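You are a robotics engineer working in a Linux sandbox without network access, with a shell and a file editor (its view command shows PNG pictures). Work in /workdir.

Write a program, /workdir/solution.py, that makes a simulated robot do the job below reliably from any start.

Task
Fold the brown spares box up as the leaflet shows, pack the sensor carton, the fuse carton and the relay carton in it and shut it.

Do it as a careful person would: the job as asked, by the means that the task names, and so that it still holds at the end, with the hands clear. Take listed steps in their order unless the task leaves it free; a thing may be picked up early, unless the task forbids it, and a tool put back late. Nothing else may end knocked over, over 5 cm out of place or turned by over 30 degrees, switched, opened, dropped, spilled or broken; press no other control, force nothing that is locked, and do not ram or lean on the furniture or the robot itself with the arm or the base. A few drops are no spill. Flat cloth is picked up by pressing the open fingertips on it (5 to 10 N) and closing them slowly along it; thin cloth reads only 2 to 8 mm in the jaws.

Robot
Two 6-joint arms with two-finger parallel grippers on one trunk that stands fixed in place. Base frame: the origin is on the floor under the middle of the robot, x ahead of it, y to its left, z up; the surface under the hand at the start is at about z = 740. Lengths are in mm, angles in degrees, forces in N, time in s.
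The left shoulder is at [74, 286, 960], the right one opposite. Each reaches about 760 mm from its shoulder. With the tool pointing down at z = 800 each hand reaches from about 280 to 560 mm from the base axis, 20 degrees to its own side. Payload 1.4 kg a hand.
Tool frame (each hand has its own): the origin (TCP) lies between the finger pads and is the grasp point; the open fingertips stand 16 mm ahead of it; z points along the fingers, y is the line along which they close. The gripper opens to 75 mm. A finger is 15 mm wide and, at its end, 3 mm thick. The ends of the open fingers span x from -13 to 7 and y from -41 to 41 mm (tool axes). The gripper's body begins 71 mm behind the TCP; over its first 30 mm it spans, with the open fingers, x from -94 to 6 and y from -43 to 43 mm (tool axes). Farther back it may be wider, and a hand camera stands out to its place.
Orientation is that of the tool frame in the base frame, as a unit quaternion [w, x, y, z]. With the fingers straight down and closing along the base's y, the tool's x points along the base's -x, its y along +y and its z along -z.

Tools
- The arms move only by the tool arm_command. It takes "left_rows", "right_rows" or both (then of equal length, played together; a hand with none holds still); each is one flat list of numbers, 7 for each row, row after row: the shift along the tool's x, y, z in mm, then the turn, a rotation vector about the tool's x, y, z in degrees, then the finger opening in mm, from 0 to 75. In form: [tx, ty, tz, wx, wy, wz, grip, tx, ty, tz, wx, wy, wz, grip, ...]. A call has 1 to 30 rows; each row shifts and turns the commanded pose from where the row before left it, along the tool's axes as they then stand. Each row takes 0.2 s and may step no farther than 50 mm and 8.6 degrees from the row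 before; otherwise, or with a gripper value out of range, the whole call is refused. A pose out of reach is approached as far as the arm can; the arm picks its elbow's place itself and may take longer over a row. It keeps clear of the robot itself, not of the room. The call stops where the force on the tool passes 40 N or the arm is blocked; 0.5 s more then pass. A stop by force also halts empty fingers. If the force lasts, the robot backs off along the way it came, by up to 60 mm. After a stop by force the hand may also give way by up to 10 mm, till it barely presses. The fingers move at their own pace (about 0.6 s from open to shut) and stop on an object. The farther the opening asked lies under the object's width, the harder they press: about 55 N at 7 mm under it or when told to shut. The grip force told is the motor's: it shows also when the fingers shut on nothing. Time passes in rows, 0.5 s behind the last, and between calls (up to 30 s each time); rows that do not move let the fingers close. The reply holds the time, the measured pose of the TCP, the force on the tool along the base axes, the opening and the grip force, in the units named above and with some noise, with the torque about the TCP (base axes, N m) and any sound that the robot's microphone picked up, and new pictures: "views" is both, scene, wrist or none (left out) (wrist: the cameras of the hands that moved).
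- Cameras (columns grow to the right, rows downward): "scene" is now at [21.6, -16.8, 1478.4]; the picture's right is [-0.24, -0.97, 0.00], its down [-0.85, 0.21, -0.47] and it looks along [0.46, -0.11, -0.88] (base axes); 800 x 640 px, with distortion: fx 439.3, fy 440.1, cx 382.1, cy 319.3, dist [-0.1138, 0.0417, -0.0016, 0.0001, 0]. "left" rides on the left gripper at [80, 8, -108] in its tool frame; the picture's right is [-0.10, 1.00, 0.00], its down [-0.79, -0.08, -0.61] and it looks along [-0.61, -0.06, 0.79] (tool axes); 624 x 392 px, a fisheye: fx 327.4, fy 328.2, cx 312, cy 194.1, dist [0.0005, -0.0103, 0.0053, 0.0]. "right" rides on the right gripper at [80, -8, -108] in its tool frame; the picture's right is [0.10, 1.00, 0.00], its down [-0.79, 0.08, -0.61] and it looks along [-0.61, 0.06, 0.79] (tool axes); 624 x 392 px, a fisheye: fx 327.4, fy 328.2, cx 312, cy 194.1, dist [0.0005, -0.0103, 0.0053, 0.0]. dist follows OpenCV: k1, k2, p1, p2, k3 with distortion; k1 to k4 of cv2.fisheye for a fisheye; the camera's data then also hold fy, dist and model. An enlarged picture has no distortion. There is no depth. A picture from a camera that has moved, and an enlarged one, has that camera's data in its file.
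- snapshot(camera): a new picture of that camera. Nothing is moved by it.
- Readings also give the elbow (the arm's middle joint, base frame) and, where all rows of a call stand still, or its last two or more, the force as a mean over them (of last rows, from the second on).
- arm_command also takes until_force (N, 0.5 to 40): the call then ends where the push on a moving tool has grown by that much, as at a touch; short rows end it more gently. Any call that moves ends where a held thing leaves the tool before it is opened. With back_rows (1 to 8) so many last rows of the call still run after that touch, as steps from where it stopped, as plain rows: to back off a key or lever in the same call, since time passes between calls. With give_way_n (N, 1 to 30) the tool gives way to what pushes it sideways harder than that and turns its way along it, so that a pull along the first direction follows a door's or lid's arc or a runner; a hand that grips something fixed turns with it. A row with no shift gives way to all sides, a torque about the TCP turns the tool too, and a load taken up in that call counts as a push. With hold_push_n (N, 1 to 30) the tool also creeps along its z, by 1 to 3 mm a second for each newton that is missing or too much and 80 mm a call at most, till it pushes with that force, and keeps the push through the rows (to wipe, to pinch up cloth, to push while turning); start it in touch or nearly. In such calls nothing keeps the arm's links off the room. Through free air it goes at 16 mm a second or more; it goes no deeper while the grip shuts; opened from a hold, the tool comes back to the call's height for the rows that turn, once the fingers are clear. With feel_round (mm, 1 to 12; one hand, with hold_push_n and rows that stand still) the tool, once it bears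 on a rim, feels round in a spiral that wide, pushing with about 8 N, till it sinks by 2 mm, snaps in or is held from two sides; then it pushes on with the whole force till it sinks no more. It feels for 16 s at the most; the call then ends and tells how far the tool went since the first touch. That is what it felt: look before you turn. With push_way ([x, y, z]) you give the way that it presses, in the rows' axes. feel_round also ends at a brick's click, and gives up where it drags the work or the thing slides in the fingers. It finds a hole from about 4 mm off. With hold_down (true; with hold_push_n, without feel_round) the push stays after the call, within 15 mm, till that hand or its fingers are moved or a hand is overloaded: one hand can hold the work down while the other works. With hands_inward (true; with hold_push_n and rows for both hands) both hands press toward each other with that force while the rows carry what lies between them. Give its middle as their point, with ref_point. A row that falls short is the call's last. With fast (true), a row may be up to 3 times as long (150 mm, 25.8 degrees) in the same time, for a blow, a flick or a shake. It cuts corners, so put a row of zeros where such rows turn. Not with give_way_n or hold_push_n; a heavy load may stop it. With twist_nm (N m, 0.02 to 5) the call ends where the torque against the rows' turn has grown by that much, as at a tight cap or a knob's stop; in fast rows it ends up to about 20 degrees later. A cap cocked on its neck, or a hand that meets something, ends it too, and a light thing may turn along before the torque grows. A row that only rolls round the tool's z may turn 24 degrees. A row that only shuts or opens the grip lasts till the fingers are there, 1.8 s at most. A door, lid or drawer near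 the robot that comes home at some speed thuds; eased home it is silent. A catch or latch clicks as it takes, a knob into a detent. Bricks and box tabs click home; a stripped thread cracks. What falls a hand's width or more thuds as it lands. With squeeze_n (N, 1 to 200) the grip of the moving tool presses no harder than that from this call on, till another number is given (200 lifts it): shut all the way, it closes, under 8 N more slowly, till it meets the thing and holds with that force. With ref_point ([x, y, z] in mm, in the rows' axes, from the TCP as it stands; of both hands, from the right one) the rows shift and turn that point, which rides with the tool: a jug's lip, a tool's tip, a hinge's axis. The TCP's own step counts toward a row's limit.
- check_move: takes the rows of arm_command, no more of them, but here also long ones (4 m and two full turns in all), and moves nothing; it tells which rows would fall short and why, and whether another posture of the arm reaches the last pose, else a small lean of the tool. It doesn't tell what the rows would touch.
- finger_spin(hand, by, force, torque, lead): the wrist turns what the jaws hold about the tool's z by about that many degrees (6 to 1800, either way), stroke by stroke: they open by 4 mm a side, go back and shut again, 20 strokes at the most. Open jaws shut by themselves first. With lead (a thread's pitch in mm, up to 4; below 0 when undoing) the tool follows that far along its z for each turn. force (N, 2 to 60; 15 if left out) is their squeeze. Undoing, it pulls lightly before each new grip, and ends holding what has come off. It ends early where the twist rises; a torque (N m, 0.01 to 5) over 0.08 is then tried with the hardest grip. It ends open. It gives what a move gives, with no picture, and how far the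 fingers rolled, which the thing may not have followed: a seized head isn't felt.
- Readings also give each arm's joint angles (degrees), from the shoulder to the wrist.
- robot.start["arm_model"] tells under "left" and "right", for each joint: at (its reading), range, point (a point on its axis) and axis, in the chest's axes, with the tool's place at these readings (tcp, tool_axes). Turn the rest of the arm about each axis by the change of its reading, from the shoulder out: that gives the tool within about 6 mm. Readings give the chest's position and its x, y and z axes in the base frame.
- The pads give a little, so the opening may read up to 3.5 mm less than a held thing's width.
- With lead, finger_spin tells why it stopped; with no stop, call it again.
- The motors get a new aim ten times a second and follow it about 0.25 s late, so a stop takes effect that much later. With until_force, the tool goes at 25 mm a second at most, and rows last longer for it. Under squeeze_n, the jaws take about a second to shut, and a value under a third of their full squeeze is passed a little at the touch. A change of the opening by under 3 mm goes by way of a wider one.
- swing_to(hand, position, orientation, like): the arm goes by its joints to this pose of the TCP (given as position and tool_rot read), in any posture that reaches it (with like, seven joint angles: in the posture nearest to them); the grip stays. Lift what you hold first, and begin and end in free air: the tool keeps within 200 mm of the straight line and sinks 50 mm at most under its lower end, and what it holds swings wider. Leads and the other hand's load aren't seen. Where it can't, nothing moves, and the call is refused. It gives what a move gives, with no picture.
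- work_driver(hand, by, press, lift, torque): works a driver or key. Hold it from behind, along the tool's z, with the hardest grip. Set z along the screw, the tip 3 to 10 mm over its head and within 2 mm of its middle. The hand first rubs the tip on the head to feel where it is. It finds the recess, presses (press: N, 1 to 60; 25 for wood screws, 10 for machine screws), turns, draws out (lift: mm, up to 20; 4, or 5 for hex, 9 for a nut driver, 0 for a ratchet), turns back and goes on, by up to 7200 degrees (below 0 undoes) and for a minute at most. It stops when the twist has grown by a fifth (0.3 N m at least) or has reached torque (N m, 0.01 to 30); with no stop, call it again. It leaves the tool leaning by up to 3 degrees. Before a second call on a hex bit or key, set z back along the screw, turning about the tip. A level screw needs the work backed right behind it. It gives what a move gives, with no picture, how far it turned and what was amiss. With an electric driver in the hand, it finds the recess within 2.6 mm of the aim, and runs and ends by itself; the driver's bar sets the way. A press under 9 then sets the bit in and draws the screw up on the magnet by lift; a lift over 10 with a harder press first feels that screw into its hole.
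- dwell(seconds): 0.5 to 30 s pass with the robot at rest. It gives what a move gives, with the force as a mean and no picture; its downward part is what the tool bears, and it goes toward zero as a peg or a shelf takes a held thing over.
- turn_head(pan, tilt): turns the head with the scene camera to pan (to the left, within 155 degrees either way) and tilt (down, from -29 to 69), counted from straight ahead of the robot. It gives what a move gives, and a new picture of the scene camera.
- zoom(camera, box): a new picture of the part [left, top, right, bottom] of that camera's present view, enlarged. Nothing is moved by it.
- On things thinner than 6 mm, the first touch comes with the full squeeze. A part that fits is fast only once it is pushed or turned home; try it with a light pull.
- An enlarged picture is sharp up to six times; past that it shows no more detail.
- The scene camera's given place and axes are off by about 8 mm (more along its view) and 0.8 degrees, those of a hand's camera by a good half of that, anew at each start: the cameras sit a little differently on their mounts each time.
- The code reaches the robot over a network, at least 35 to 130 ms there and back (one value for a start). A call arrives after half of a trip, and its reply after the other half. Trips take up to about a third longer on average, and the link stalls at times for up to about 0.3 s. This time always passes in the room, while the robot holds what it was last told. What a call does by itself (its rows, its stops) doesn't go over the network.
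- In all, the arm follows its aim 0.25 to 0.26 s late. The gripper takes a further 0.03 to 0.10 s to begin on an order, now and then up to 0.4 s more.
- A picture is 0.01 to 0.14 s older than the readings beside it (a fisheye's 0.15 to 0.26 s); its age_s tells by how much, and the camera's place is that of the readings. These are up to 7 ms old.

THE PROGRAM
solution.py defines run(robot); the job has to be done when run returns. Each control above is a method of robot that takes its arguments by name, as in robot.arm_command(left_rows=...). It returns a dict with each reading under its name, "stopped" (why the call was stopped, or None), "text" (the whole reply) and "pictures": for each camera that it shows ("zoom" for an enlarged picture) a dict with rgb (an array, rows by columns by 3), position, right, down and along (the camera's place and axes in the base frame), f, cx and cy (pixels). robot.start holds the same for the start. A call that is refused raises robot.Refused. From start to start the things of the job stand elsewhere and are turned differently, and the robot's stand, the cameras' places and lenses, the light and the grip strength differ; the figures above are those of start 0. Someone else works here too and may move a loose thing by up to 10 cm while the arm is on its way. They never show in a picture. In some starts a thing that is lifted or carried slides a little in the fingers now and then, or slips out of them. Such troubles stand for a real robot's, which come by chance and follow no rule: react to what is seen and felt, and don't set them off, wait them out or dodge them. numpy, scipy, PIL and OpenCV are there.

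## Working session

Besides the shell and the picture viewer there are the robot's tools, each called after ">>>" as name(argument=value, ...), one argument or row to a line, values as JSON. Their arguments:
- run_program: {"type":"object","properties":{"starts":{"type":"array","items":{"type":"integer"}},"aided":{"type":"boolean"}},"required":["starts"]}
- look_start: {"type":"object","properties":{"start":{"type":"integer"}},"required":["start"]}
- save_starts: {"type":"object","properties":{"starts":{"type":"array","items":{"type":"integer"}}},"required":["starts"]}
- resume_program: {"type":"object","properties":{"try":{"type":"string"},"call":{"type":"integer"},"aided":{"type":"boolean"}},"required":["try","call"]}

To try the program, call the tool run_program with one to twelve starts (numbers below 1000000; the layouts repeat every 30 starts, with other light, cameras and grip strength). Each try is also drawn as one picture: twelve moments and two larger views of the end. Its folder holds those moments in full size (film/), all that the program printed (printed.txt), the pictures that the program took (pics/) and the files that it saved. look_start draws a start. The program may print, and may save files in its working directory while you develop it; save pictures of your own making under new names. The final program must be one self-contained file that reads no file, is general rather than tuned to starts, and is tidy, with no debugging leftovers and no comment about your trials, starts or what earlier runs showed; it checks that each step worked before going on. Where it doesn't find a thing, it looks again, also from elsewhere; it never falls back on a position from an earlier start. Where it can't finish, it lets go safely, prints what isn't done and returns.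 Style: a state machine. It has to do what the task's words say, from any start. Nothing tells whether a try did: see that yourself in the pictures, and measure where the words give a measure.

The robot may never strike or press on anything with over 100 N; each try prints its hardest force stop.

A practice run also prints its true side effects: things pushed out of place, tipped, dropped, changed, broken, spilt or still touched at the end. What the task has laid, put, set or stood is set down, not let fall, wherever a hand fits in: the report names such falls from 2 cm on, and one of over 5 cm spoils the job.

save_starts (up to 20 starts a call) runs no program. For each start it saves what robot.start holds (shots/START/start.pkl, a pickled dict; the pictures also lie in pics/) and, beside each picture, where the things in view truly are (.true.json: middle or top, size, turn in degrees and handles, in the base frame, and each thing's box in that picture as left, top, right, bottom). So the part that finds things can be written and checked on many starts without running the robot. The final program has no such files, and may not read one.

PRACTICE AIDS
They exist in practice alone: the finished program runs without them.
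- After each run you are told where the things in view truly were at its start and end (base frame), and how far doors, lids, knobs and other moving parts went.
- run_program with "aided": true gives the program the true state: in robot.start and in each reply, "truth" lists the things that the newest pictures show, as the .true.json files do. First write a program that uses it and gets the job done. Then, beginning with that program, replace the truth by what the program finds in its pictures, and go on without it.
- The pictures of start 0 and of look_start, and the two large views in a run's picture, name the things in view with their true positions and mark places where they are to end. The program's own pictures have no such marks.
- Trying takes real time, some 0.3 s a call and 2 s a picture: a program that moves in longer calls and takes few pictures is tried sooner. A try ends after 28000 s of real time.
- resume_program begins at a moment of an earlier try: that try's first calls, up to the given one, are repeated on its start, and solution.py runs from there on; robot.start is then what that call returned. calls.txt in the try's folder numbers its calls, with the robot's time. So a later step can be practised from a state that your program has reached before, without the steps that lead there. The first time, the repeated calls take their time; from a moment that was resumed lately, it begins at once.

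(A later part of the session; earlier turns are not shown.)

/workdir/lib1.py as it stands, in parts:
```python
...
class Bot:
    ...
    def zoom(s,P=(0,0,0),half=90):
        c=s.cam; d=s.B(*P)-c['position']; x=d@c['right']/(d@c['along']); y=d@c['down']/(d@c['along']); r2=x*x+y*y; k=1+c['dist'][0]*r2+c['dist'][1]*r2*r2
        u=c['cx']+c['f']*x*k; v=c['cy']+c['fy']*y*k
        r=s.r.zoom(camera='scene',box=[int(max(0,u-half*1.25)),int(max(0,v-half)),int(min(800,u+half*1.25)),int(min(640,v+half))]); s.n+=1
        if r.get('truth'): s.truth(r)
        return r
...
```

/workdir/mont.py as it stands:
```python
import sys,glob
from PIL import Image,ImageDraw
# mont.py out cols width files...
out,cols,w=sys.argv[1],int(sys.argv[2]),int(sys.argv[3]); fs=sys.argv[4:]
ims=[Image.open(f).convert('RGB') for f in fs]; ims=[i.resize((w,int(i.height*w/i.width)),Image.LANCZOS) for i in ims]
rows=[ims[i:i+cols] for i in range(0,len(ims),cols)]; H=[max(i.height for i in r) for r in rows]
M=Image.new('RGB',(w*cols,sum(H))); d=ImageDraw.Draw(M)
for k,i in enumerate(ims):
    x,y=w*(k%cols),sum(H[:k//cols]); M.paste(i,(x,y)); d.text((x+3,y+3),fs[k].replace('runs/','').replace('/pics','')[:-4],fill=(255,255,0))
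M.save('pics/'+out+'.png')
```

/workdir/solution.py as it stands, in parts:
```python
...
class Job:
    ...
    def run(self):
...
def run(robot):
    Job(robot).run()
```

>>> run_program(
  starts=[260,261,262,263,264,265],
)

```text
start 260: the program ran to its end; ended at 803 s after 250 calls; force stops 0; side effects: none; picture: runs/155_start260/film.png
truly, at the start (base frame, mm): brown spares box middle [345.0, -8.0, 741.0], turned -107.0 degrees; sensor carton middle [334.0, 229.0, 752.0], turned 56.0 degrees; brown spares box inside top [346.0, -9.0, 743.0], turned -107.0 degrees; fuse carton middle [482.0, -248.0, 750.0], turned 1.0 degrees; relay carton middle [254.0, -273.0, 753.0], turned -5.0 degrees; brown spares box right back ear middle [395.0, -150.0, 741.0], turned to 0.0 degrees (shut 90.0, open 0.0); brown spares box right side middle [309.0, -123.0, 741.0], turned to 0.0 degrees (shut 90.0, open 0.0); brown spares box right lid wing middle [483.0, -167.0, 741.0], turned to 0.0 degrees (shut 90.0, open 0.0); brown spares box right front ear middle [222.0, -96.0, 741.0], turned to 0.0 degrees (shut 90.0, open 0.0); brown spares box wall top middle [237.0, 25.0, 741.0], turned to -0.0 degrees (shut 90.0, open 0.0); brown spares box front wall middle [258.0, 19.0, 741.0], turned to -0.0 degrees (shut 90.0, open 0.0); brown spares box inner wall middle [216.0, 32.0, 741.0], turned to 0.0 degrees (shut 90.0, open 0.0); brown spares box left front ear middle [293.0, 134.0, 741.0], turned to 0.0 degrees (shut 90.0, open 0.0); brown spares box back wall middle [432.0, -35.0, 741.0], turned to -0.0 degrees (shut 90.0, open 0.0); brown spares box left side middle [380.0, 107.0, 741.0], turned to 0.0 degrees (shut 90.0, open 0.0); brown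 spares box lid middle [513.0, -60.0, 741.0], turned to 0.0 degrees (shut 90.0, open 0.0)
truly, at the end (base frame, mm): brown spares box middle [383.0, -4.0, 741.0], turned -178.0 degrees; sensor carton middle [446.0, -7.0, 755.0], turned 0.0 degrees; brown spares box inside top [383.0, -6.0, 743.0], turned -178.0 degrees; brown spares box wall top middle [381.0, 64.0, 780.0], turned to 85.0 degrees (shut 90.0, open 0.0); brown spares box back wall middle [385.0, -77.0, 761.0], turned to 86.9 degrees (shut 90.0, open 0.0); brown spares box front wall middle [381.0, 68.0, 761.0], turned to 89.2 degrees (shut 90.0, open 0.0); brown spares box inner wall middle [381.0, 61.0, 762.0], turned to 93.9 degrees (shut 90.0, open 0.0); brown spares box lid flap middle [381.0, 56.0, 759.0], turned to 83.9 degrees (shut 90.0, open 0.0); brown spares box right back ear middle [305.0, -75.0, 760.0], turned to 89.3 degrees (shut 90.0, open 0.0); brown spares box left front ear middle [459.0, 66.0, 760.0], turned to 89.5 degrees (shut 90.0, open 0.0); brown spares box left back ear middle [464.0, -70.0, 760.0], turned to 89.3 degrees (shut 90.0, open 0.0); brown spares box lid middle [383.0, -11.0, 777.0], turned to 95.4 degrees (shut 90.0, open 0.0); brown spares box right lid wing middle [288.0, -12.0, 763.0], turned to 98.6 degrees (shut 90.0, open 0.0); brown spares box right side middle [282.0, -7.0, 761.0], turned to 91.6 degrees (shut 90.0, open 0.0); brown spares box left lid wing middle [478.0, -7.0, 763.0], turned to 98.8 degrees (shut 90.0, open 0.0); brown spares box left side middle [484.0, -1.0, 761.0], turned to 90.7 degrees (shut 90.0, open 0.0)
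truly, parts that move: brown spares box right back ear turns from 90 (shut) to 0 (open) degrees: 0 at the start, -71 to 154.8 on the way, 89.3 at the end; brown spares box right side turns from 90 (shut) to 0 (open) degrees: 0 at the start, -0.1 to 158.3 on the way, 91.6 at the end; brown spares box right lid wing turns from 90 (shut) to 0 (open) degrees: 0 at the start, 0 to 172 on the way, 98.6 at the end; brown spares box right front ear turns from 90 (shut) to 0 (open) degrees: 0 at the start, -71 to 158.9 on the way, 89.5 at the end; brown spares box wall top turns from 90 (shut) to 0 (open) degrees: -0 at the start, -0 to 98 on the way, 85 at the end; brown spares box front wall turns from 90 (shut) to 0 (open) degrees: -0 at the start, -0.1 to 90.9 on the way, 89.2 at the end; brown spares box inner wall turns from 90 (shut) to 0 (open) degrees: 0 at the start, 0 to 108.8 on the way, 93.9 at the end; brown spares box left front ear turns from 90 (shut) to 0 (open) degrees: 0 at the start, -75.5 to 154.4 on the way, 89.5 at the end
Trouble while making room for the work: the relay carton is not under the hand
The box is folded, packed and shut.

start 261: the program ran to its end; ended at 838 s after 269 calls; force stops 0; side effects: none; picture: runs/155_start261/film.png
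truly, at the start (base frame, mm): brown spares box middle [500.0, -33.0, 741.0], turned 94.0 degrees; sensor carton middle [404.0, 172.0, 752.0], turned -83.0 degrees; brown spares box inside top [498.0, -33.0, 743.0], turned 94.0 degrees; fuse carton middle [357.0, -262.0, 750.0], turned 71.0 degrees; relay carton middle [618.0, -259.0, 753.0], turned 4.0 degrees; brown spares box left lid wing middle [330.0, -157.0, 741.0], turned to 0.0 degrees (shut 90.0, open 0.0); brown spares box right lid wing middle [314.0, 65.0, 741.0], turned to 0.0 degrees (shut 90.0, open 0.0); brown spares box left back ear middle [419.0, -160.0, 741.0], turned to 0.0 degrees (shut 90.0, open 0.0); brown spares box lid flap middle [243.0, -52.0, 741.0], turned to -0.0 degrees (shut 90.0, open 0.0); brown spares box lid middle [324.0, -46.0, 741.0], turned to -0.0 degrees (shut 90.0, open 0.0); brown spares box right back ear middle [401.0, 80.0, 741.0], turned to 0.0 degrees (shut 90.0, open 0.0); brown spares box back wall middle [409.0, -40.0, 741.0], turned to -0.0 degrees (shut 90.0, open 0.0); brown spares box left side middle [509.0, -153.0, 741.0], turned to 0.0 degrees (shut 90.0, open 0.0); brown spares box right side middle [491.0, 87.0, 741.0], turned to 0.0 degrees (shut 90.0, open 0.0); brown spares box left front ear middle [600.0, -146.0, 741.0], turned to 0.0 degrees (shut 90.0, open 0.0); brown spares box front wall middle [590.0, -26.0, 741.0], turned to -0.0 degrees (shut 90.0, open 0.0)
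truly, at the end (base frame, mm): brown spares box middle [388.0, -21.0, 741.0], turned -176.0 degrees; sensor carton middle [447.0, -18.0, 755.0], turned -177.0 degrees; brown spares box inside top [388.0, -23.0, 743.0], turned -176.0 degrees; relay carton middle [328.0, -22.0, 756.0], turned -176.0 degrees; brown spares box wall top middle [384.0, 47.0, 780.0], turned to 84.7 degrees (shut 90.0, open 0.0); brown spares box front wall middle [384.0, 51.0, 761.0], turned to 89.2 degrees (shut 90.0, open 0.0); brown spares box inner wall middle [384.0, 44.0, 762.0], turned to 94.2 degrees (shut 90.0, open 0.0); brown spares box lid flap middle [384.0, 39.0, 765.0], turned to 86.1 degrees (shut 90.0, open 0.0); brown spares box back wall middle [393.0, -94.0, 761.0], turned to 86.7 degrees (shut 90.0, open 0.0); brown spares box right back ear middle [313.0, -94.0, 760.0], turned to 89.3 degrees (shut 90.0, open 0.0); brown spares box left front ear middle [462.0, 52.0, 761.0], turned to 89.5 degrees (shut 90.0, open 0.0); brown spares box lid middle [388.0, -28.0, 780.0], turned to 93.0 degrees (shut 90.0, open 0.0); brown spares box left back ear middle [472.0, -84.0, 761.0], turned to 89.3 degrees (shut 90.0, open 0.0); brown spares box right lid wing middle [294.0, -32.0, 766.0], turned to 99.2 degrees (shut 90.0, open 0.0); brown spares box right side middle [287.0, -27.0, 761.0], turned to 90.8 degrees (shut 90.0, open 0.0); brown spares box left lid wing middle [484.0, -20.0, 766.0], turned to 95.9 degrees (shut 90.0, open 0.0)
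truly, parts that move: brown spares box left lid wing turns from 90 (shut) to 0 (open) degrees: 0 at the start, 0 to 166.9 on the way, 95.9 at the end; brown spares box right lid wing turns from 90 (shut) to 0 (open) degrees: 0 at the start, 0 to 172 on the way, 99.2 at the end; brown spares box left back ear turns from 90 (shut) to 0 (open) degrees: 0 at the start, -71.9 to 163 on the way, 89.3 at the end; brown spares box lid flap turns from 90 (shut) to 0 (open) degrees: -0 at the start, -0 to 113.4 on the way, 86.1 at the end; brown spares box lid turns from 90 (shut) to 0 (open) degrees: -0 at the start, -0.5 to 93 on the way, 93 at the end; brown spares box right back ear turns from 90 (shut) to 0 (open) degrees: 0 at the start, -74.6 to 157.4 on the way, 89.3 at the end; brown spares box back wall turns from 90 (shut) to 0 (open) degrees: -0 at the start, -0.5 to 90.8 on the way, 86.7 at the end; brown spares box left side turns from 90 (shut) to 0 (open) degrees: 0 at the start, 0 to 158.5 on the way, 88.8 at the end
The box is folded, packed and shut.

start 262: the program ran to its end; ended at 734 s after 231 calls; force stops 0; side effects: none; picture: runs/155_start262/film.png
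truly, at the start (base frame, mm): brown spares box middle [422.0, 72.0, 741.0], turned -108.0 degrees; sensor carton middle [483.0, 393.0, 752.0], turned 16.0 degrees; brown spares box inside top [424.0, 72.0, 743.0], turned -108.0 degrees; fuse carton middle [307.0, -204.0, 750.0], turned -4.0 degrees; relay carton middle [405.0, -175.0, 753.0], turned 81.0 degrees; brown spares box right front ear middle [298.0, -14.0, 741.0], turned to 0.0 degrees (shut 90.0, open 0.0); brown spares box right side middle [385.0, -43.0, 741.0], turned to 0.0 degrees (shut 90.0, open 0.0); brown spares box inner wall middle [293.0, 113.0, 741.0], turned to 0.0 degrees (shut 90.0, open 0.0); brown spares box wall top middle [314.0, 107.0, 741.0], turned to -0.0 degrees (shut 90.0, open 0.0); brown spares box front wall middle [336.0, 100.0, 741.0], turned to -0.0 degrees (shut 90.0, open 0.0); brown spares box left front ear middle [372.0, 215.0, 741.0], turned to 0.0 degrees (shut 90.0, open 0.0); brown spares box right back ear middle [471.0, -70.0, 741.0], turned to 0.0 degrees (shut 90.0, open 0.0); brown spares box left side middle [459.0, 187.0, 741.0], turned to 0.0 degrees (shut 90.0, open 0.0); brown spares box right lid wing middle [558.0, -88.0, 741.0], turned to 0.0 degrees (shut 90.0, open 0.0); brown spares box back wall middle [508.0, 44.0, 741.0], turned to -0.0 degrees (shut 90.0, open 0.0); brown spares box left back ear middle [545.0, 159.0, 741.0], turned to 0.0 degrees (shut 90.0, open 0.0)
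truly, at the end (base frame, mm): brown spares box middle [378.0, -8.0, 741.0], turned -177.0 degrees; sensor carton middle [435.0, -2.0, 755.0], turned 4.0 degrees; brown spares box inside top [378.0, -10.0, 743.0], turned -177.0 degrees; brown spares box wall top middle [374.0, 60.0, 780.0], turned to 82.8 degrees (shut 90.0, open 0.0); brown spares box front wall middle [374.0, 64.0, 761.0], turned to 89.2 degrees (shut 90.0, open 0.0); brown spares box back wall middle [382.0, -81.0, 761.0], turned to 87.0 degrees (shut 90.0, open 0.0); brown spares box inner wall middle [375.0, 57.0, 762.0], turned to 96.1 degrees (shut 90.0, open 0.0); brown spares box lid flap middle [375.0, 52.0, 758.0], turned to 83.5 degrees (shut 90.0, open 0.0); brown spares box lid middle [378.0, -15.0, 776.0], turned to 95.9 degrees (shut 90.0, open 0.0); brown spares box right lid wing middle [283.0, -19.0, 762.0], turned to 98.1 degrees (shut 90.0, open 0.0); brown spares box right side middle [277.0, -14.0, 761.0], turned to 91.9 degrees (shut 90.0, open 0.0); brown spares box left lid wing middle [473.0, -8.0, 762.0], turned to 98.8 degrees (shut 90.0, open 0.0); brown spares box left side middle [479.0, -3.0, 761.0], turned to 91.0 degrees (shut 90.0, open 0.0)
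truly, parts that move: brown spares box right front ear turns from 90 (shut) to 0 (open) degrees: 0 at the start, -75 to 155.3 on the way, 89.5 at the end; brown spares box right side turns from 90 (shut) to 0 (open) degrees: 0 at the start, -0.1 to 159.4 on the way, 91.9 at the end; brown spares box inner wall turns from 90 (shut) to 0 (open) degrees: 0 at the start, 0 to 108.2 on the way, 96.1 at the end; brown spares box wall top turns from 90 (shut) to 0 (open) degrees: -0 at the start, -0 to 97.6 on the way, 82.8 at the end; brown spares box front wall turns from 90 (shut) to 0 (open) degrees: -0 at the start, -0.1 to 91.1 on the way, 89.2 at the end; brown spares box left front ear turns from 90 (shut) to 0 (open) degrees: 0 at the start, -75.3 to 155.6 on the way, 89.5 at the end; brown spares box right back ear turns from 90 (shut) to 0 (open) degrees: 0 at the start, -75 to 156 on the way, 89.4 at the end; brown spares box left side turns from 90 (shut) to 0 (open) degrees: 0 at the start, -0.1 to 159.5 on the way, 91 at the end
The box is folded, packed and shut.

start 263: the program ran to its end; ended at 759 s after 242 calls; force stops 0; side effects: none; picture: runs/155_start263/film.png
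truly, at the start (base frame, mm): brown spares box middle [462.0, -41.0, 741.0], turned -90.0 degrees; sensor carton middle [438.0, 192.0, 752.0], turned -120.0 degrees; brown spares box inside top [463.0, -41.0, 743.0], turned -90.0 degrees; fuse carton middle [521.0, -279.0, 750.0], turned 178.0 degrees; relay carton middle [432.0, -390.0, 753.0], turned 48.0 degrees; brown spares box inner wall middle [327.0, -42.0, 741.0], turned to 0.0 degrees (shut 90.0, open 0.0); brown spares box left front ear middle [370.0, 79.0, 741.0], turned to 0.0 degrees (shut 90.0, open 0.0); brown spares box wall top middle [349.0, -42.0, 741.0], turned to -0.0 degrees (shut 90.0, open 0.0); brown spares box front wall middle [371.0, -41.0, 741.0], turned to -0.0 degrees (shut 90.0, open 0.0); brown spares box left side middle [461.0, 80.0, 741.0], turned to 0.0 degrees (shut 90.0, open 0.0); brown spares box right front ear middle [370.0, -162.0, 741.0], turned to 0.0 degrees (shut 90.0, open 0.0); brown spares box right side middle [462.0, -162.0, 741.0], turned to 0.0 degrees (shut 90.0, open 0.0); brown spares box left back ear middle [551.0, 79.0, 741.0], turned to 0.0 degrees (shut 90.0, open 0.0); brown spares box back wall middle [552.0, -41.0, 741.0], turned to -0.0 degrees (shut 90.0, open 0.0); brown spares box right back ear middle [552.0, -161.0, 741.0], turned to 0.0 degrees (shut 90.0, open 0.0); brown spares box left lid wing middle [640.0, 70.0, 741.0], turned to 0.0 degrees (shut 90.0, open 0.0)
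truly, at the end (base frame, mm): brown spares box middle [378.0, -3.0, 741.0], turned -176.0 degrees; sensor carton middle [437.0, 0.0, 755.0], turned -175.0 degrees; brown spares box inside top [378.0, -5.0, 743.0], turned -176.0 degrees; fuse carton middle [376.0, -6.0, 753.0], turned 5.0 degrees; relay carton middle [317.0, -2.0, 756.0], turned 3.0 degrees; brown spares box wall top middle [374.0, 65.0, 780.0], turned to 85.3 degrees (shut 90.0, open 0.0); brown spares box front wall middle [373.0, 69.0, 761.0], turned to 89.2 degrees (shut 90.0, open 0.0); brown spares box inner wall middle [374.0, 62.0, 761.0], turned to 93.6 degrees (shut 90.0, open 0.0); brown spares box back wall middle [383.0, -75.0, 761.0], turned to 86.9 degrees (shut 90.0, open 0.0); brown spares box lid flap middle [374.0, 57.0, 758.0], turned to 83.5 degrees (shut 90.0, open 0.0); brown spares box right back ear middle [303.0, -77.0, 760.0], turned to 89.3 degrees (shut 90.0, open 0.0); brown spares box right front ear middle [296.0, 60.0, 761.0], turned to 89.5 degrees (shut 90.0, open 0.0); brown spares box left back ear middle [463.0, -66.0, 760.0], turned to 89.3 degrees (shut 90.0, open 0.0); brown spares box lid middle [379.0, -10.0, 776.0], turned to 95.9 degrees (shut 90.0, open 0.0); brown spares box right lid wing middle [283.0, -15.0, 762.0], turned to 96.2 degrees (shut 90.0, open 0.0); brown spares box right side middle [277.0, -10.0, 761.0], turned to 89.6 degrees (shut 90.0, open 0.0)
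truly, parts that move: brown spares box inner wall turns from 90 (shut) to 0 (open) degrees: 0 at the start, 0 to 108.9 on the way, 93.6 at the end; brown spares box left front ear turns from 90 (shut) to 0 (open) degrees: 0 at the start, -75.5 to 165.1 on the way, 89.4 at the end; brown spares box wall top turns from 90 (shut) to 0 (open) degrees: -0 at the start, -0 to 98.5 on the way, 85.3 at the end; brown spares box front wall turns from 90 (shut) to 0 (open) degrees: -0 at the start, -0.1 to 91.1 on the way, 89.2 at the end; brown spares box left side turns from 90 (shut) to 0 (open) degrees: 0 at the start, -0.1 to 159.6 on the way, 89.6 at the end; brown spares box right front ear turns from 90 (shut) to 0 (open) degrees: 0 at the start, -75.2 to 156.2 on the way, 89.5 at the end; brown spares box right side turns from 90 (shut) to 0 (open) degrees: 0 at the start, -0.1 to 159.5 on the way, 89.6 at the end; brown spares box left back ear turns from 90 (shut) to 0 (open) degrees: 0 at the start, -75.5 to 164.6 on the way, 89.3 at the end
Trouble while making room for the work: stopped in row 3 (left hand): the held thing left the tool; the commanded pose is now the measured one
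The box is folded, packed and shut.

start 264: the program ran to its end; ended at 739 s after 235 calls; force stops 0; side effects: none; picture: runs/155_start264/film.png
truly, at the start (base frame, mm): brown spares box middle [450.0, 46.0, 741.0], turned -85.0 degrees; sensor carton middle [472.0, 306.0, 752.0], turned -164.0 degrees; brown spares box inside top [452.0, 46.0, 743.0], turned -85.0 degrees; fuse carton middle [414.0, -258.0, 750.0], turned -25.0 degrees; relay carton middle [582.0, -165.0, 753.0], turned -21.0 degrees; brown spares box right front ear middle [369.0, -82.0, 741.0], turned to 0.0 degrees (shut 90.0, open 0.0); brown spares box inner wall middle [316.0, 35.0, 741.0], turned to 0.0 degrees (shut 90.0, open 0.0); brown spares box wall top middle [337.0, 36.0, 741.0], turned to -0.0 degrees (shut 90.0, open 0.0); brown spares box right side middle [461.0, -74.0, 741.0], turned to 0.0 degrees (shut 90.0, open 0.0); brown spares box front wall middle [360.0, 38.0, 741.0], turned to -0.0 degrees (shut 90.0, open 0.0); brown spares box left front ear middle [348.0, 158.0, 741.0], turned to 0.0 degrees (shut 90.0, open 0.0); brown spares box right back ear middle [550.0, -66.0, 741.0], turned to 0.0 degrees (shut 90.0, open 0.0); brown spares box left side middle [440.0, 167.0, 741.0], turned to 0.0 degrees (shut 90.0, open 0.0); brown spares box back wall middle [541.0, 54.0, 741.0], turned to -0.0 degrees (shut 90.0, open 0.0); brown spares box left back ear middle [529.0, 174.0, 741.0], turned to 0.0 degrees (shut 90.0, open 0.0); brown spares box right lid wing middle [638.0, -49.0, 741.0], turned to 0.0 degrees (shut 90.0, open 0.0)
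truly, at the end (base frame, mm): brown spares box middle [395.0, -13.0, 741.0], turned -176.0 degrees; sensor carton middle [455.0, -8.0, 755.0], turned -176.0 degrees; brown spares box inside top [395.0, -15.0, 743.0], turned -176.0 degrees; relay carton middle [335.0, -12.0, 756.0], turned -176.0 degrees; brown spares box wall top middle [391.0, 56.0, 780.0], turned to 86.1 degrees (shut 90.0, open 0.0); brown spares box front wall middle [390.0, 59.0, 761.0], turned to 89.2 degrees (shut 90.0, open 0.0); brown spares box back wall middle [400.0, -85.0, 761.0], turned to 86.8 degrees (shut 90.0, open 0.0); brown spares box inner wall middle [391.0, 52.0, 761.0], turned to 92.8 degrees (shut 90.0, open 0.0); brown spares box lid flap middle [391.0, 47.0, 763.0], turned to 85.3 degrees (shut 90.0, open 0.0); brown spares box right back ear middle [320.0, -86.0, 760.0], turned to 89.3 degrees (shut 90.0, open 0.0); brown spares box left front ear middle [469.0, 60.0, 761.0], turned to 89.5 degrees (shut 90.0, open 0.0); brown spares box left back ear middle [479.0, -76.0, 761.0], turned to 89.3 degrees (shut 90.0, open 0.0); brown spares box lid middle [395.0, -20.0, 779.0], turned to 94.0 degrees (shut 90.0, open 0.0); brown spares box right lid wing middle [301.0, -24.0, 765.0], turned to 98.7 degrees (shut 90.0, open 0.0); brown spares box right side middle [294.0, -19.0, 761.0], turned to 90.9 degrees (shut 90.0, open 0.0); brown spares box left lid wing middle [490.0, -12.0, 765.0], turned to 97.1 degrees (shut 90.0, open 0.0)
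truly, parts that move: brown spares box right front ear turns from 90 (shut) to 0 (open) degrees: 0 at the start, -73.4 to 153.6 on the way, 89.5 at the end; brown spares box inner wall turns from 90 (shut) to 0 (open) degrees: 0 at the start, 0 to 109.2 on the way, 92.8 at the end; brown spares box wall top turns from 90 (shut) to 0 (open) degrees: -0 at the start, -0 to 97.8 on the way, 86.1 at the end; brown spares box right side turns from 90 (shut) to 0 (open) degrees: 0 at the start, -0.1 to 159 on the way, 90.9 at the end; brown spares box front wall turns from 90 (shut) to 0 (open) degrees: -0 at the start, -0.1 to 90.9 on the way, 89.2 at the end; brown spares box left front ear turns from 90 (shut) to 0 (open) degrees: 0 at the start, -73.7 to 158.1 on the way, 89.5 at the end; brown spares box right back ear turns from 90 (shut) to 0 (open) degrees: 0 at the start, -73.4 to 158.8 on the way, 89.3 at the end; brown spares box left side turns from 90 (shut) to 0 (open) degrees: 0 at the start, -0.1 to 159 on the way, 89.1 at the end
The box is folded, packed and shut.

start 265: the program ran to its end; ended at 744 s after 237 calls; force stops 0; side effects: none; picture: runs/155_start265/film.png
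truly, at the start (base frame, mm): brown spares box middle [368.0, 140.0, 741.0], turned -128.0 degrees; sensor carton middle [451.0, 339.0, 752.0], turned -100.0 degrees; brown spares box inside top [370.0, 139.0, 743.0], turned -128.0 degrees; fuse carton middle [378.0, -231.0, 750.0], turned 107.0 degrees; relay carton middle [494.0, -189.0, 753.0], turned 19.0 degrees; brown spares box front wall middle [297.0, 196.0, 741.0], turned to -0.0 degrees (shut 90.0, open 0.0); brown spares box wall top middle [279.0, 210.0, 741.0], turned to -0.0 degrees (shut 90.0, open 0.0); brown spares box inner wall middle [262.0, 224.0, 741.0], turned to 0.0 degrees (shut 90.0, open 0.0); brown spares box left side middle [443.0, 235.0, 741.0], turned to 0.0 degrees (shut 90.0, open 0.0); brown spares box left front ear middle [371.0, 292.0, 741.0], turned to 0.0 degrees (shut 90.0, open 0.0); brown spares box back wall middle [440.0, 84.0, 741.0], turned to -0.0 degrees (shut 90.0, open 0.0); brown spares box right side middle [294.0, 45.0, 741.0], turned to 0.0 degrees (shut 90.0, open 0.0); brown spares box right front ear middle [222.0, 102.0, 741.0], turned to 0.0 degrees (shut 90.0, open 0.0); brown spares box left back ear middle [513.0, 179.0, 741.0], turned to 0.0 degrees (shut 90.0, open 0.0); brown spares box right back ear middle [365.0, -10.0, 741.0], turned to 0.0 degrees (shut 90.0, open 0.0); brown spares box lid middle [507.0, 31.0, 741.0], turned to 0.0 degrees (shut 90.0, open 0.0)
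truly, at the end (base frame, mm): brown spares box middle [381.0, 0.0, 741.0], turned -178.0 degrees; sensor carton middle [438.0, 3.0, 755.0], turned -177.0 degrees; brown spares box inside top [381.0, -1.0, 743.0], turned -178.0 degrees; brown spares box wall top middle [378.0, 69.0, 780.0], turned to 85.9 degrees (shut 90.0, open 0.0); brown spares box back wall middle [383.0, -72.0, 761.0], turned to 86.9 degrees (shut 90.0, open 0.0); brown spares box front wall middle [378.0, 72.0, 761.0], turned to 89.2 degrees (shut 90.0, open 0.0); brown spares box inner wall middle [378.0, 65.0, 761.0], turned to 93.0 degrees (shut 90.0, open 0.0); brown spares box lid flap middle [379.0, 61.0, 760.0], turned to 84.4 degrees (shut 90.0, open 0.0); brown spares box right back ear middle [303.0, -71.0, 761.0], turned to 89.2 degrees (shut 90.0, open 0.0); brown spares box right front ear middle [300.0, 66.0, 761.0], turned to 89.5 degrees (shut 90.0, open 0.0); brown spares box left back ear middle [463.0, -65.0, 760.0], turned to 89.3 degrees (shut 90.0, open 0.0); brown spares box lid middle [381.0, -7.0, 777.0], turned to 95.0 degrees (shut 90.0, open 0.0); brown spares box right lid wing middle [286.0, -8.0, 763.0], turned to 98.1 degrees (shut 90.0, open 0.0); brown spares box right side middle [279.0, -3.0, 761.0], turned to 89.4 degrees (shut 90.0, open 0.0); brown spares box left lid wing middle [476.0, -1.0, 763.0], turned to 98.6 degrees (shut 90.0, open 0.0); brown spares box left side middle [482.0, 4.0, 761.0], turned to 90.1 degrees (shut 90.0, open 0.0)
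truly, parts that move: brown spares box front wall turns from 90 (shut) to 0 (open) degrees: -0 at the start, -0.1 to 90.9 on the way, 89.2 at the end; brown spares box wall top turns from 90 (shut) to 0 (open) degrees: -0 at the start, -0 to 97.8 on the way, 85.9 at the end; brown spares box inner wall turns from 90 (shut) to 0 (open) degrees: 0 at the start, 0 to 108.7 on the way, 93 at the end; brown spares box left side turns from 90 (shut) to 0 (open) degrees: 0 at the start, 0 to 159.6 on the way, 90.1 at the end; brown spares box left front ear turns from 90 (shut) to 0 (open) degrees: 0 at the start, -75.8 to 155.8 on the way, 89.5 at the end; brown spares box back wall turns from 90 (shut) to 0 (open) degrees: -0 at the start, -0.6 to 90.7 on the way, 86.9 at the end; brown spares box right side turns from 90 (shut) to 0 (open) degrees: 0 at the start, -0.1 to 158.7 on the way, 89.4 at the end; brown spares box right front ear turns from 90 (shut) to 0 (open) degrees: 0 at the start, -72.5 to 158.1 on the way, 89.5 at the end
The box is folded, packed and shut.
```

```bash
cd /workdir && python - <<'E'
import glob,subprocess
fs=[]
for d in sorted(glob.glob('runs/155_start*')):
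    z=sorted(glob.glob(d+'/pics/*zoom.png'))
    if len(z)>4: fs+= [z[-4],z[-1]]
subprocess.run(['python','mont.py','a','4','400']+fs)
E
cmp solution.py runs/155_start265/solution.py && echo same; grep -H Trouble runs/15[345]_start*/printed.txt | cut -c1-170
```

```text
same
runs/153_start241/printed.txt:Trouble while packing the cartons: the fuse carton is not under the hand
runs/153_start243/printed.txt:Trouble while folding the lid's wings: stopped in row 16 (left hand): the arm was blocked; the commanded pose is now the measured one
runs/154_start257/printed.txt:Trouble while packing the cartons: the relay carton is not under the hand
runs/154_start259/printed.txt:Trouble while making room for the work: stopped in row 3 (right hand): the held thing left the tool; the commanded pose is now the measured 
runs/155_start260/printed.txt:Trouble while making room for the work: the relay carton is not under the hand
runs/155_start263/printed.txt:Trouble while making room for the work: stopped in row 3 (left hand): the held thing left the tool; the commanded pose is now the measured o
```

View /workdir/pics/a.png

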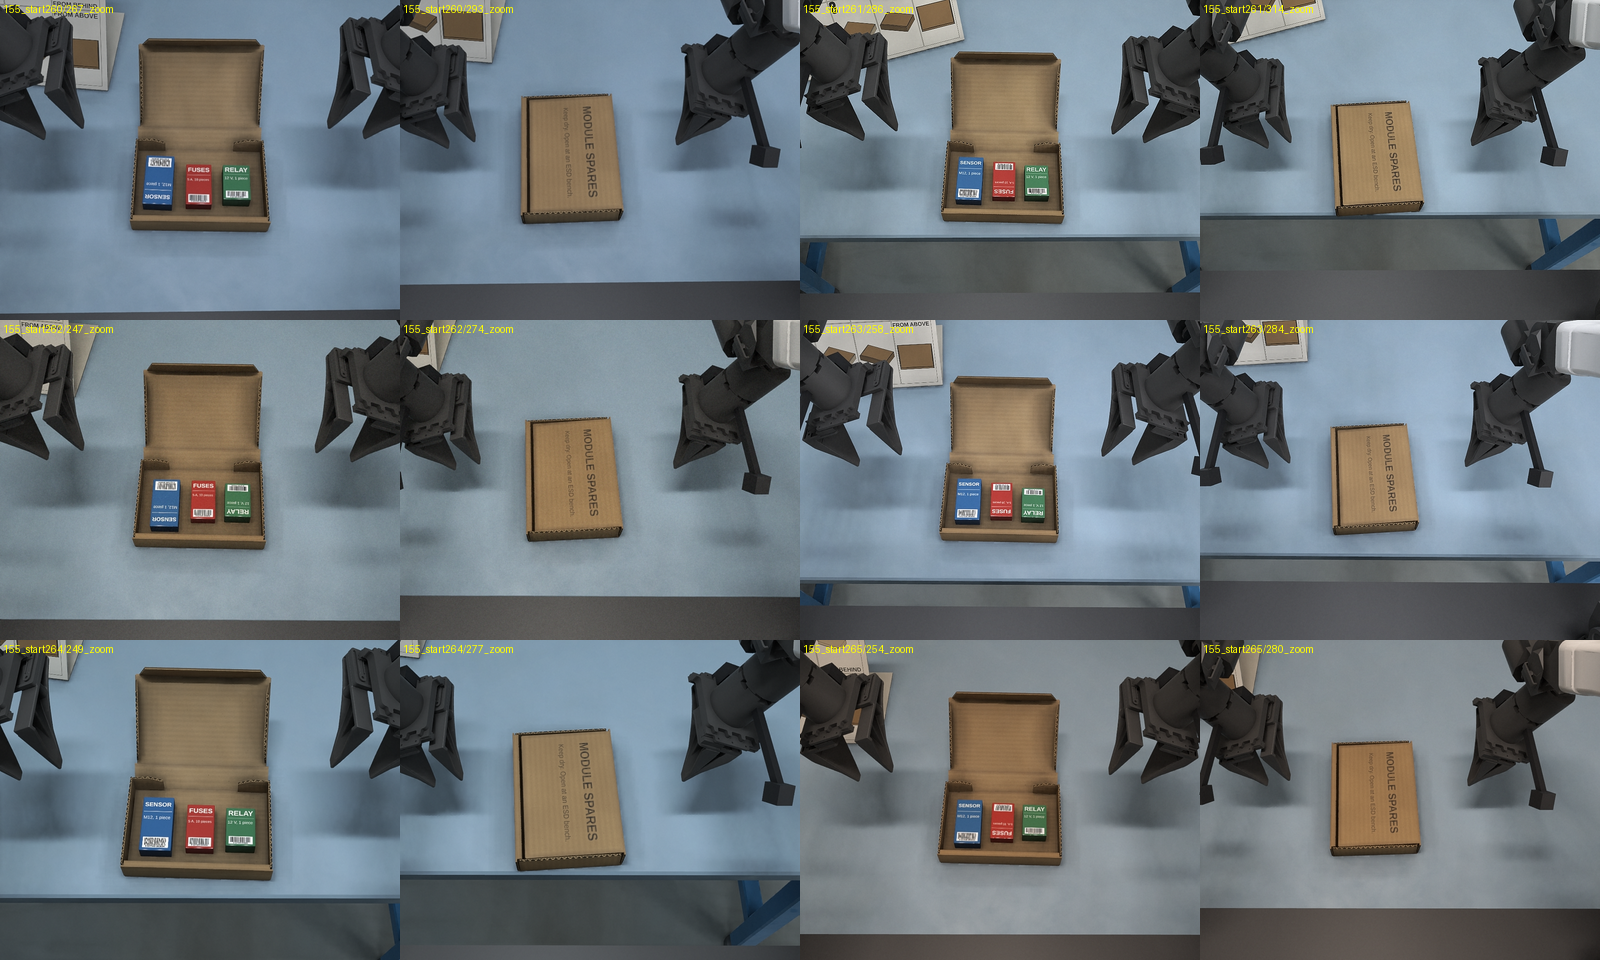

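View /workdir/runs/155_start263/film.png

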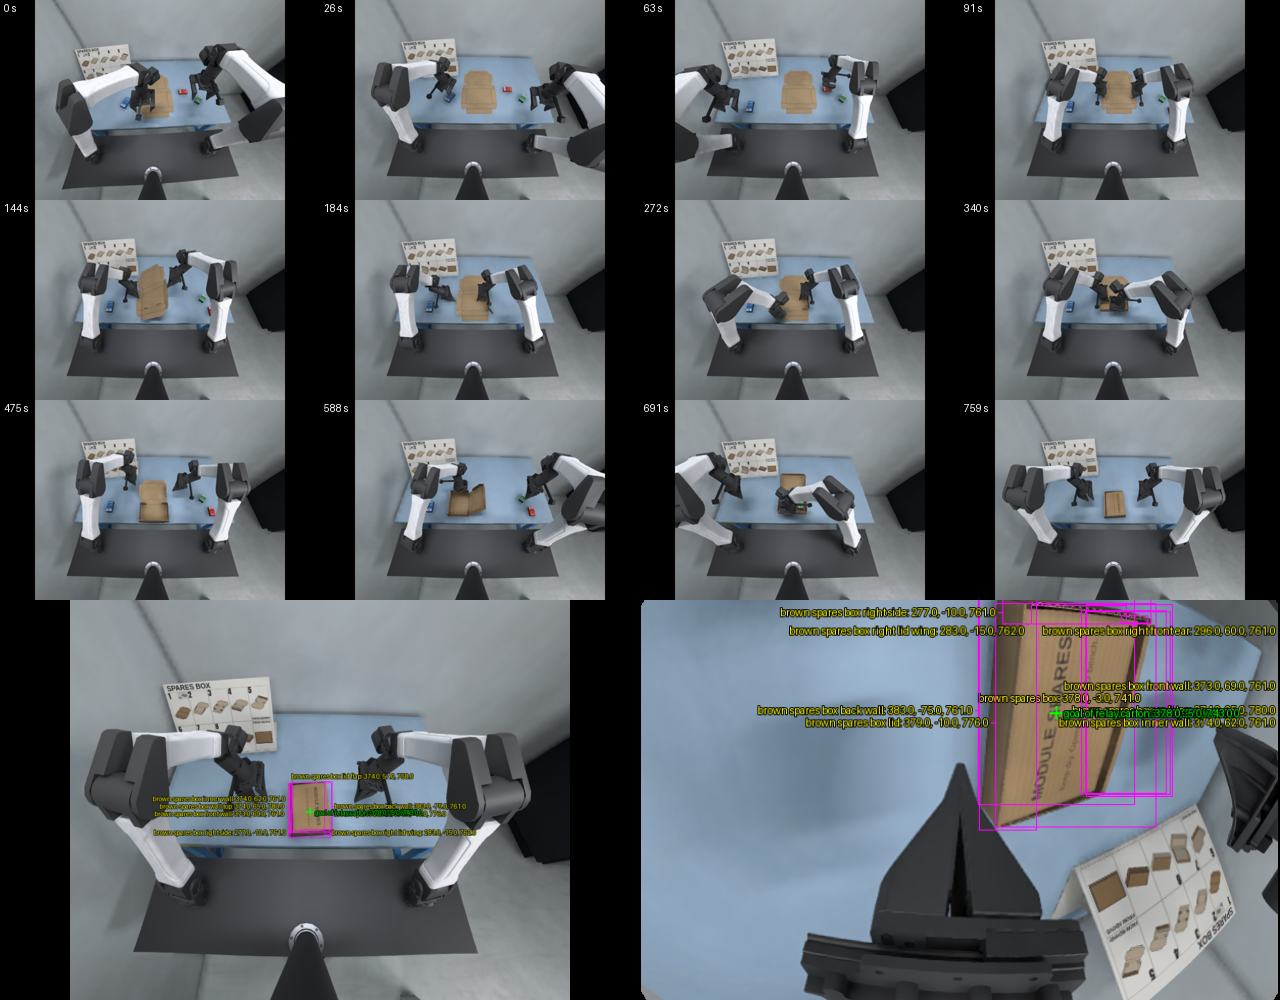

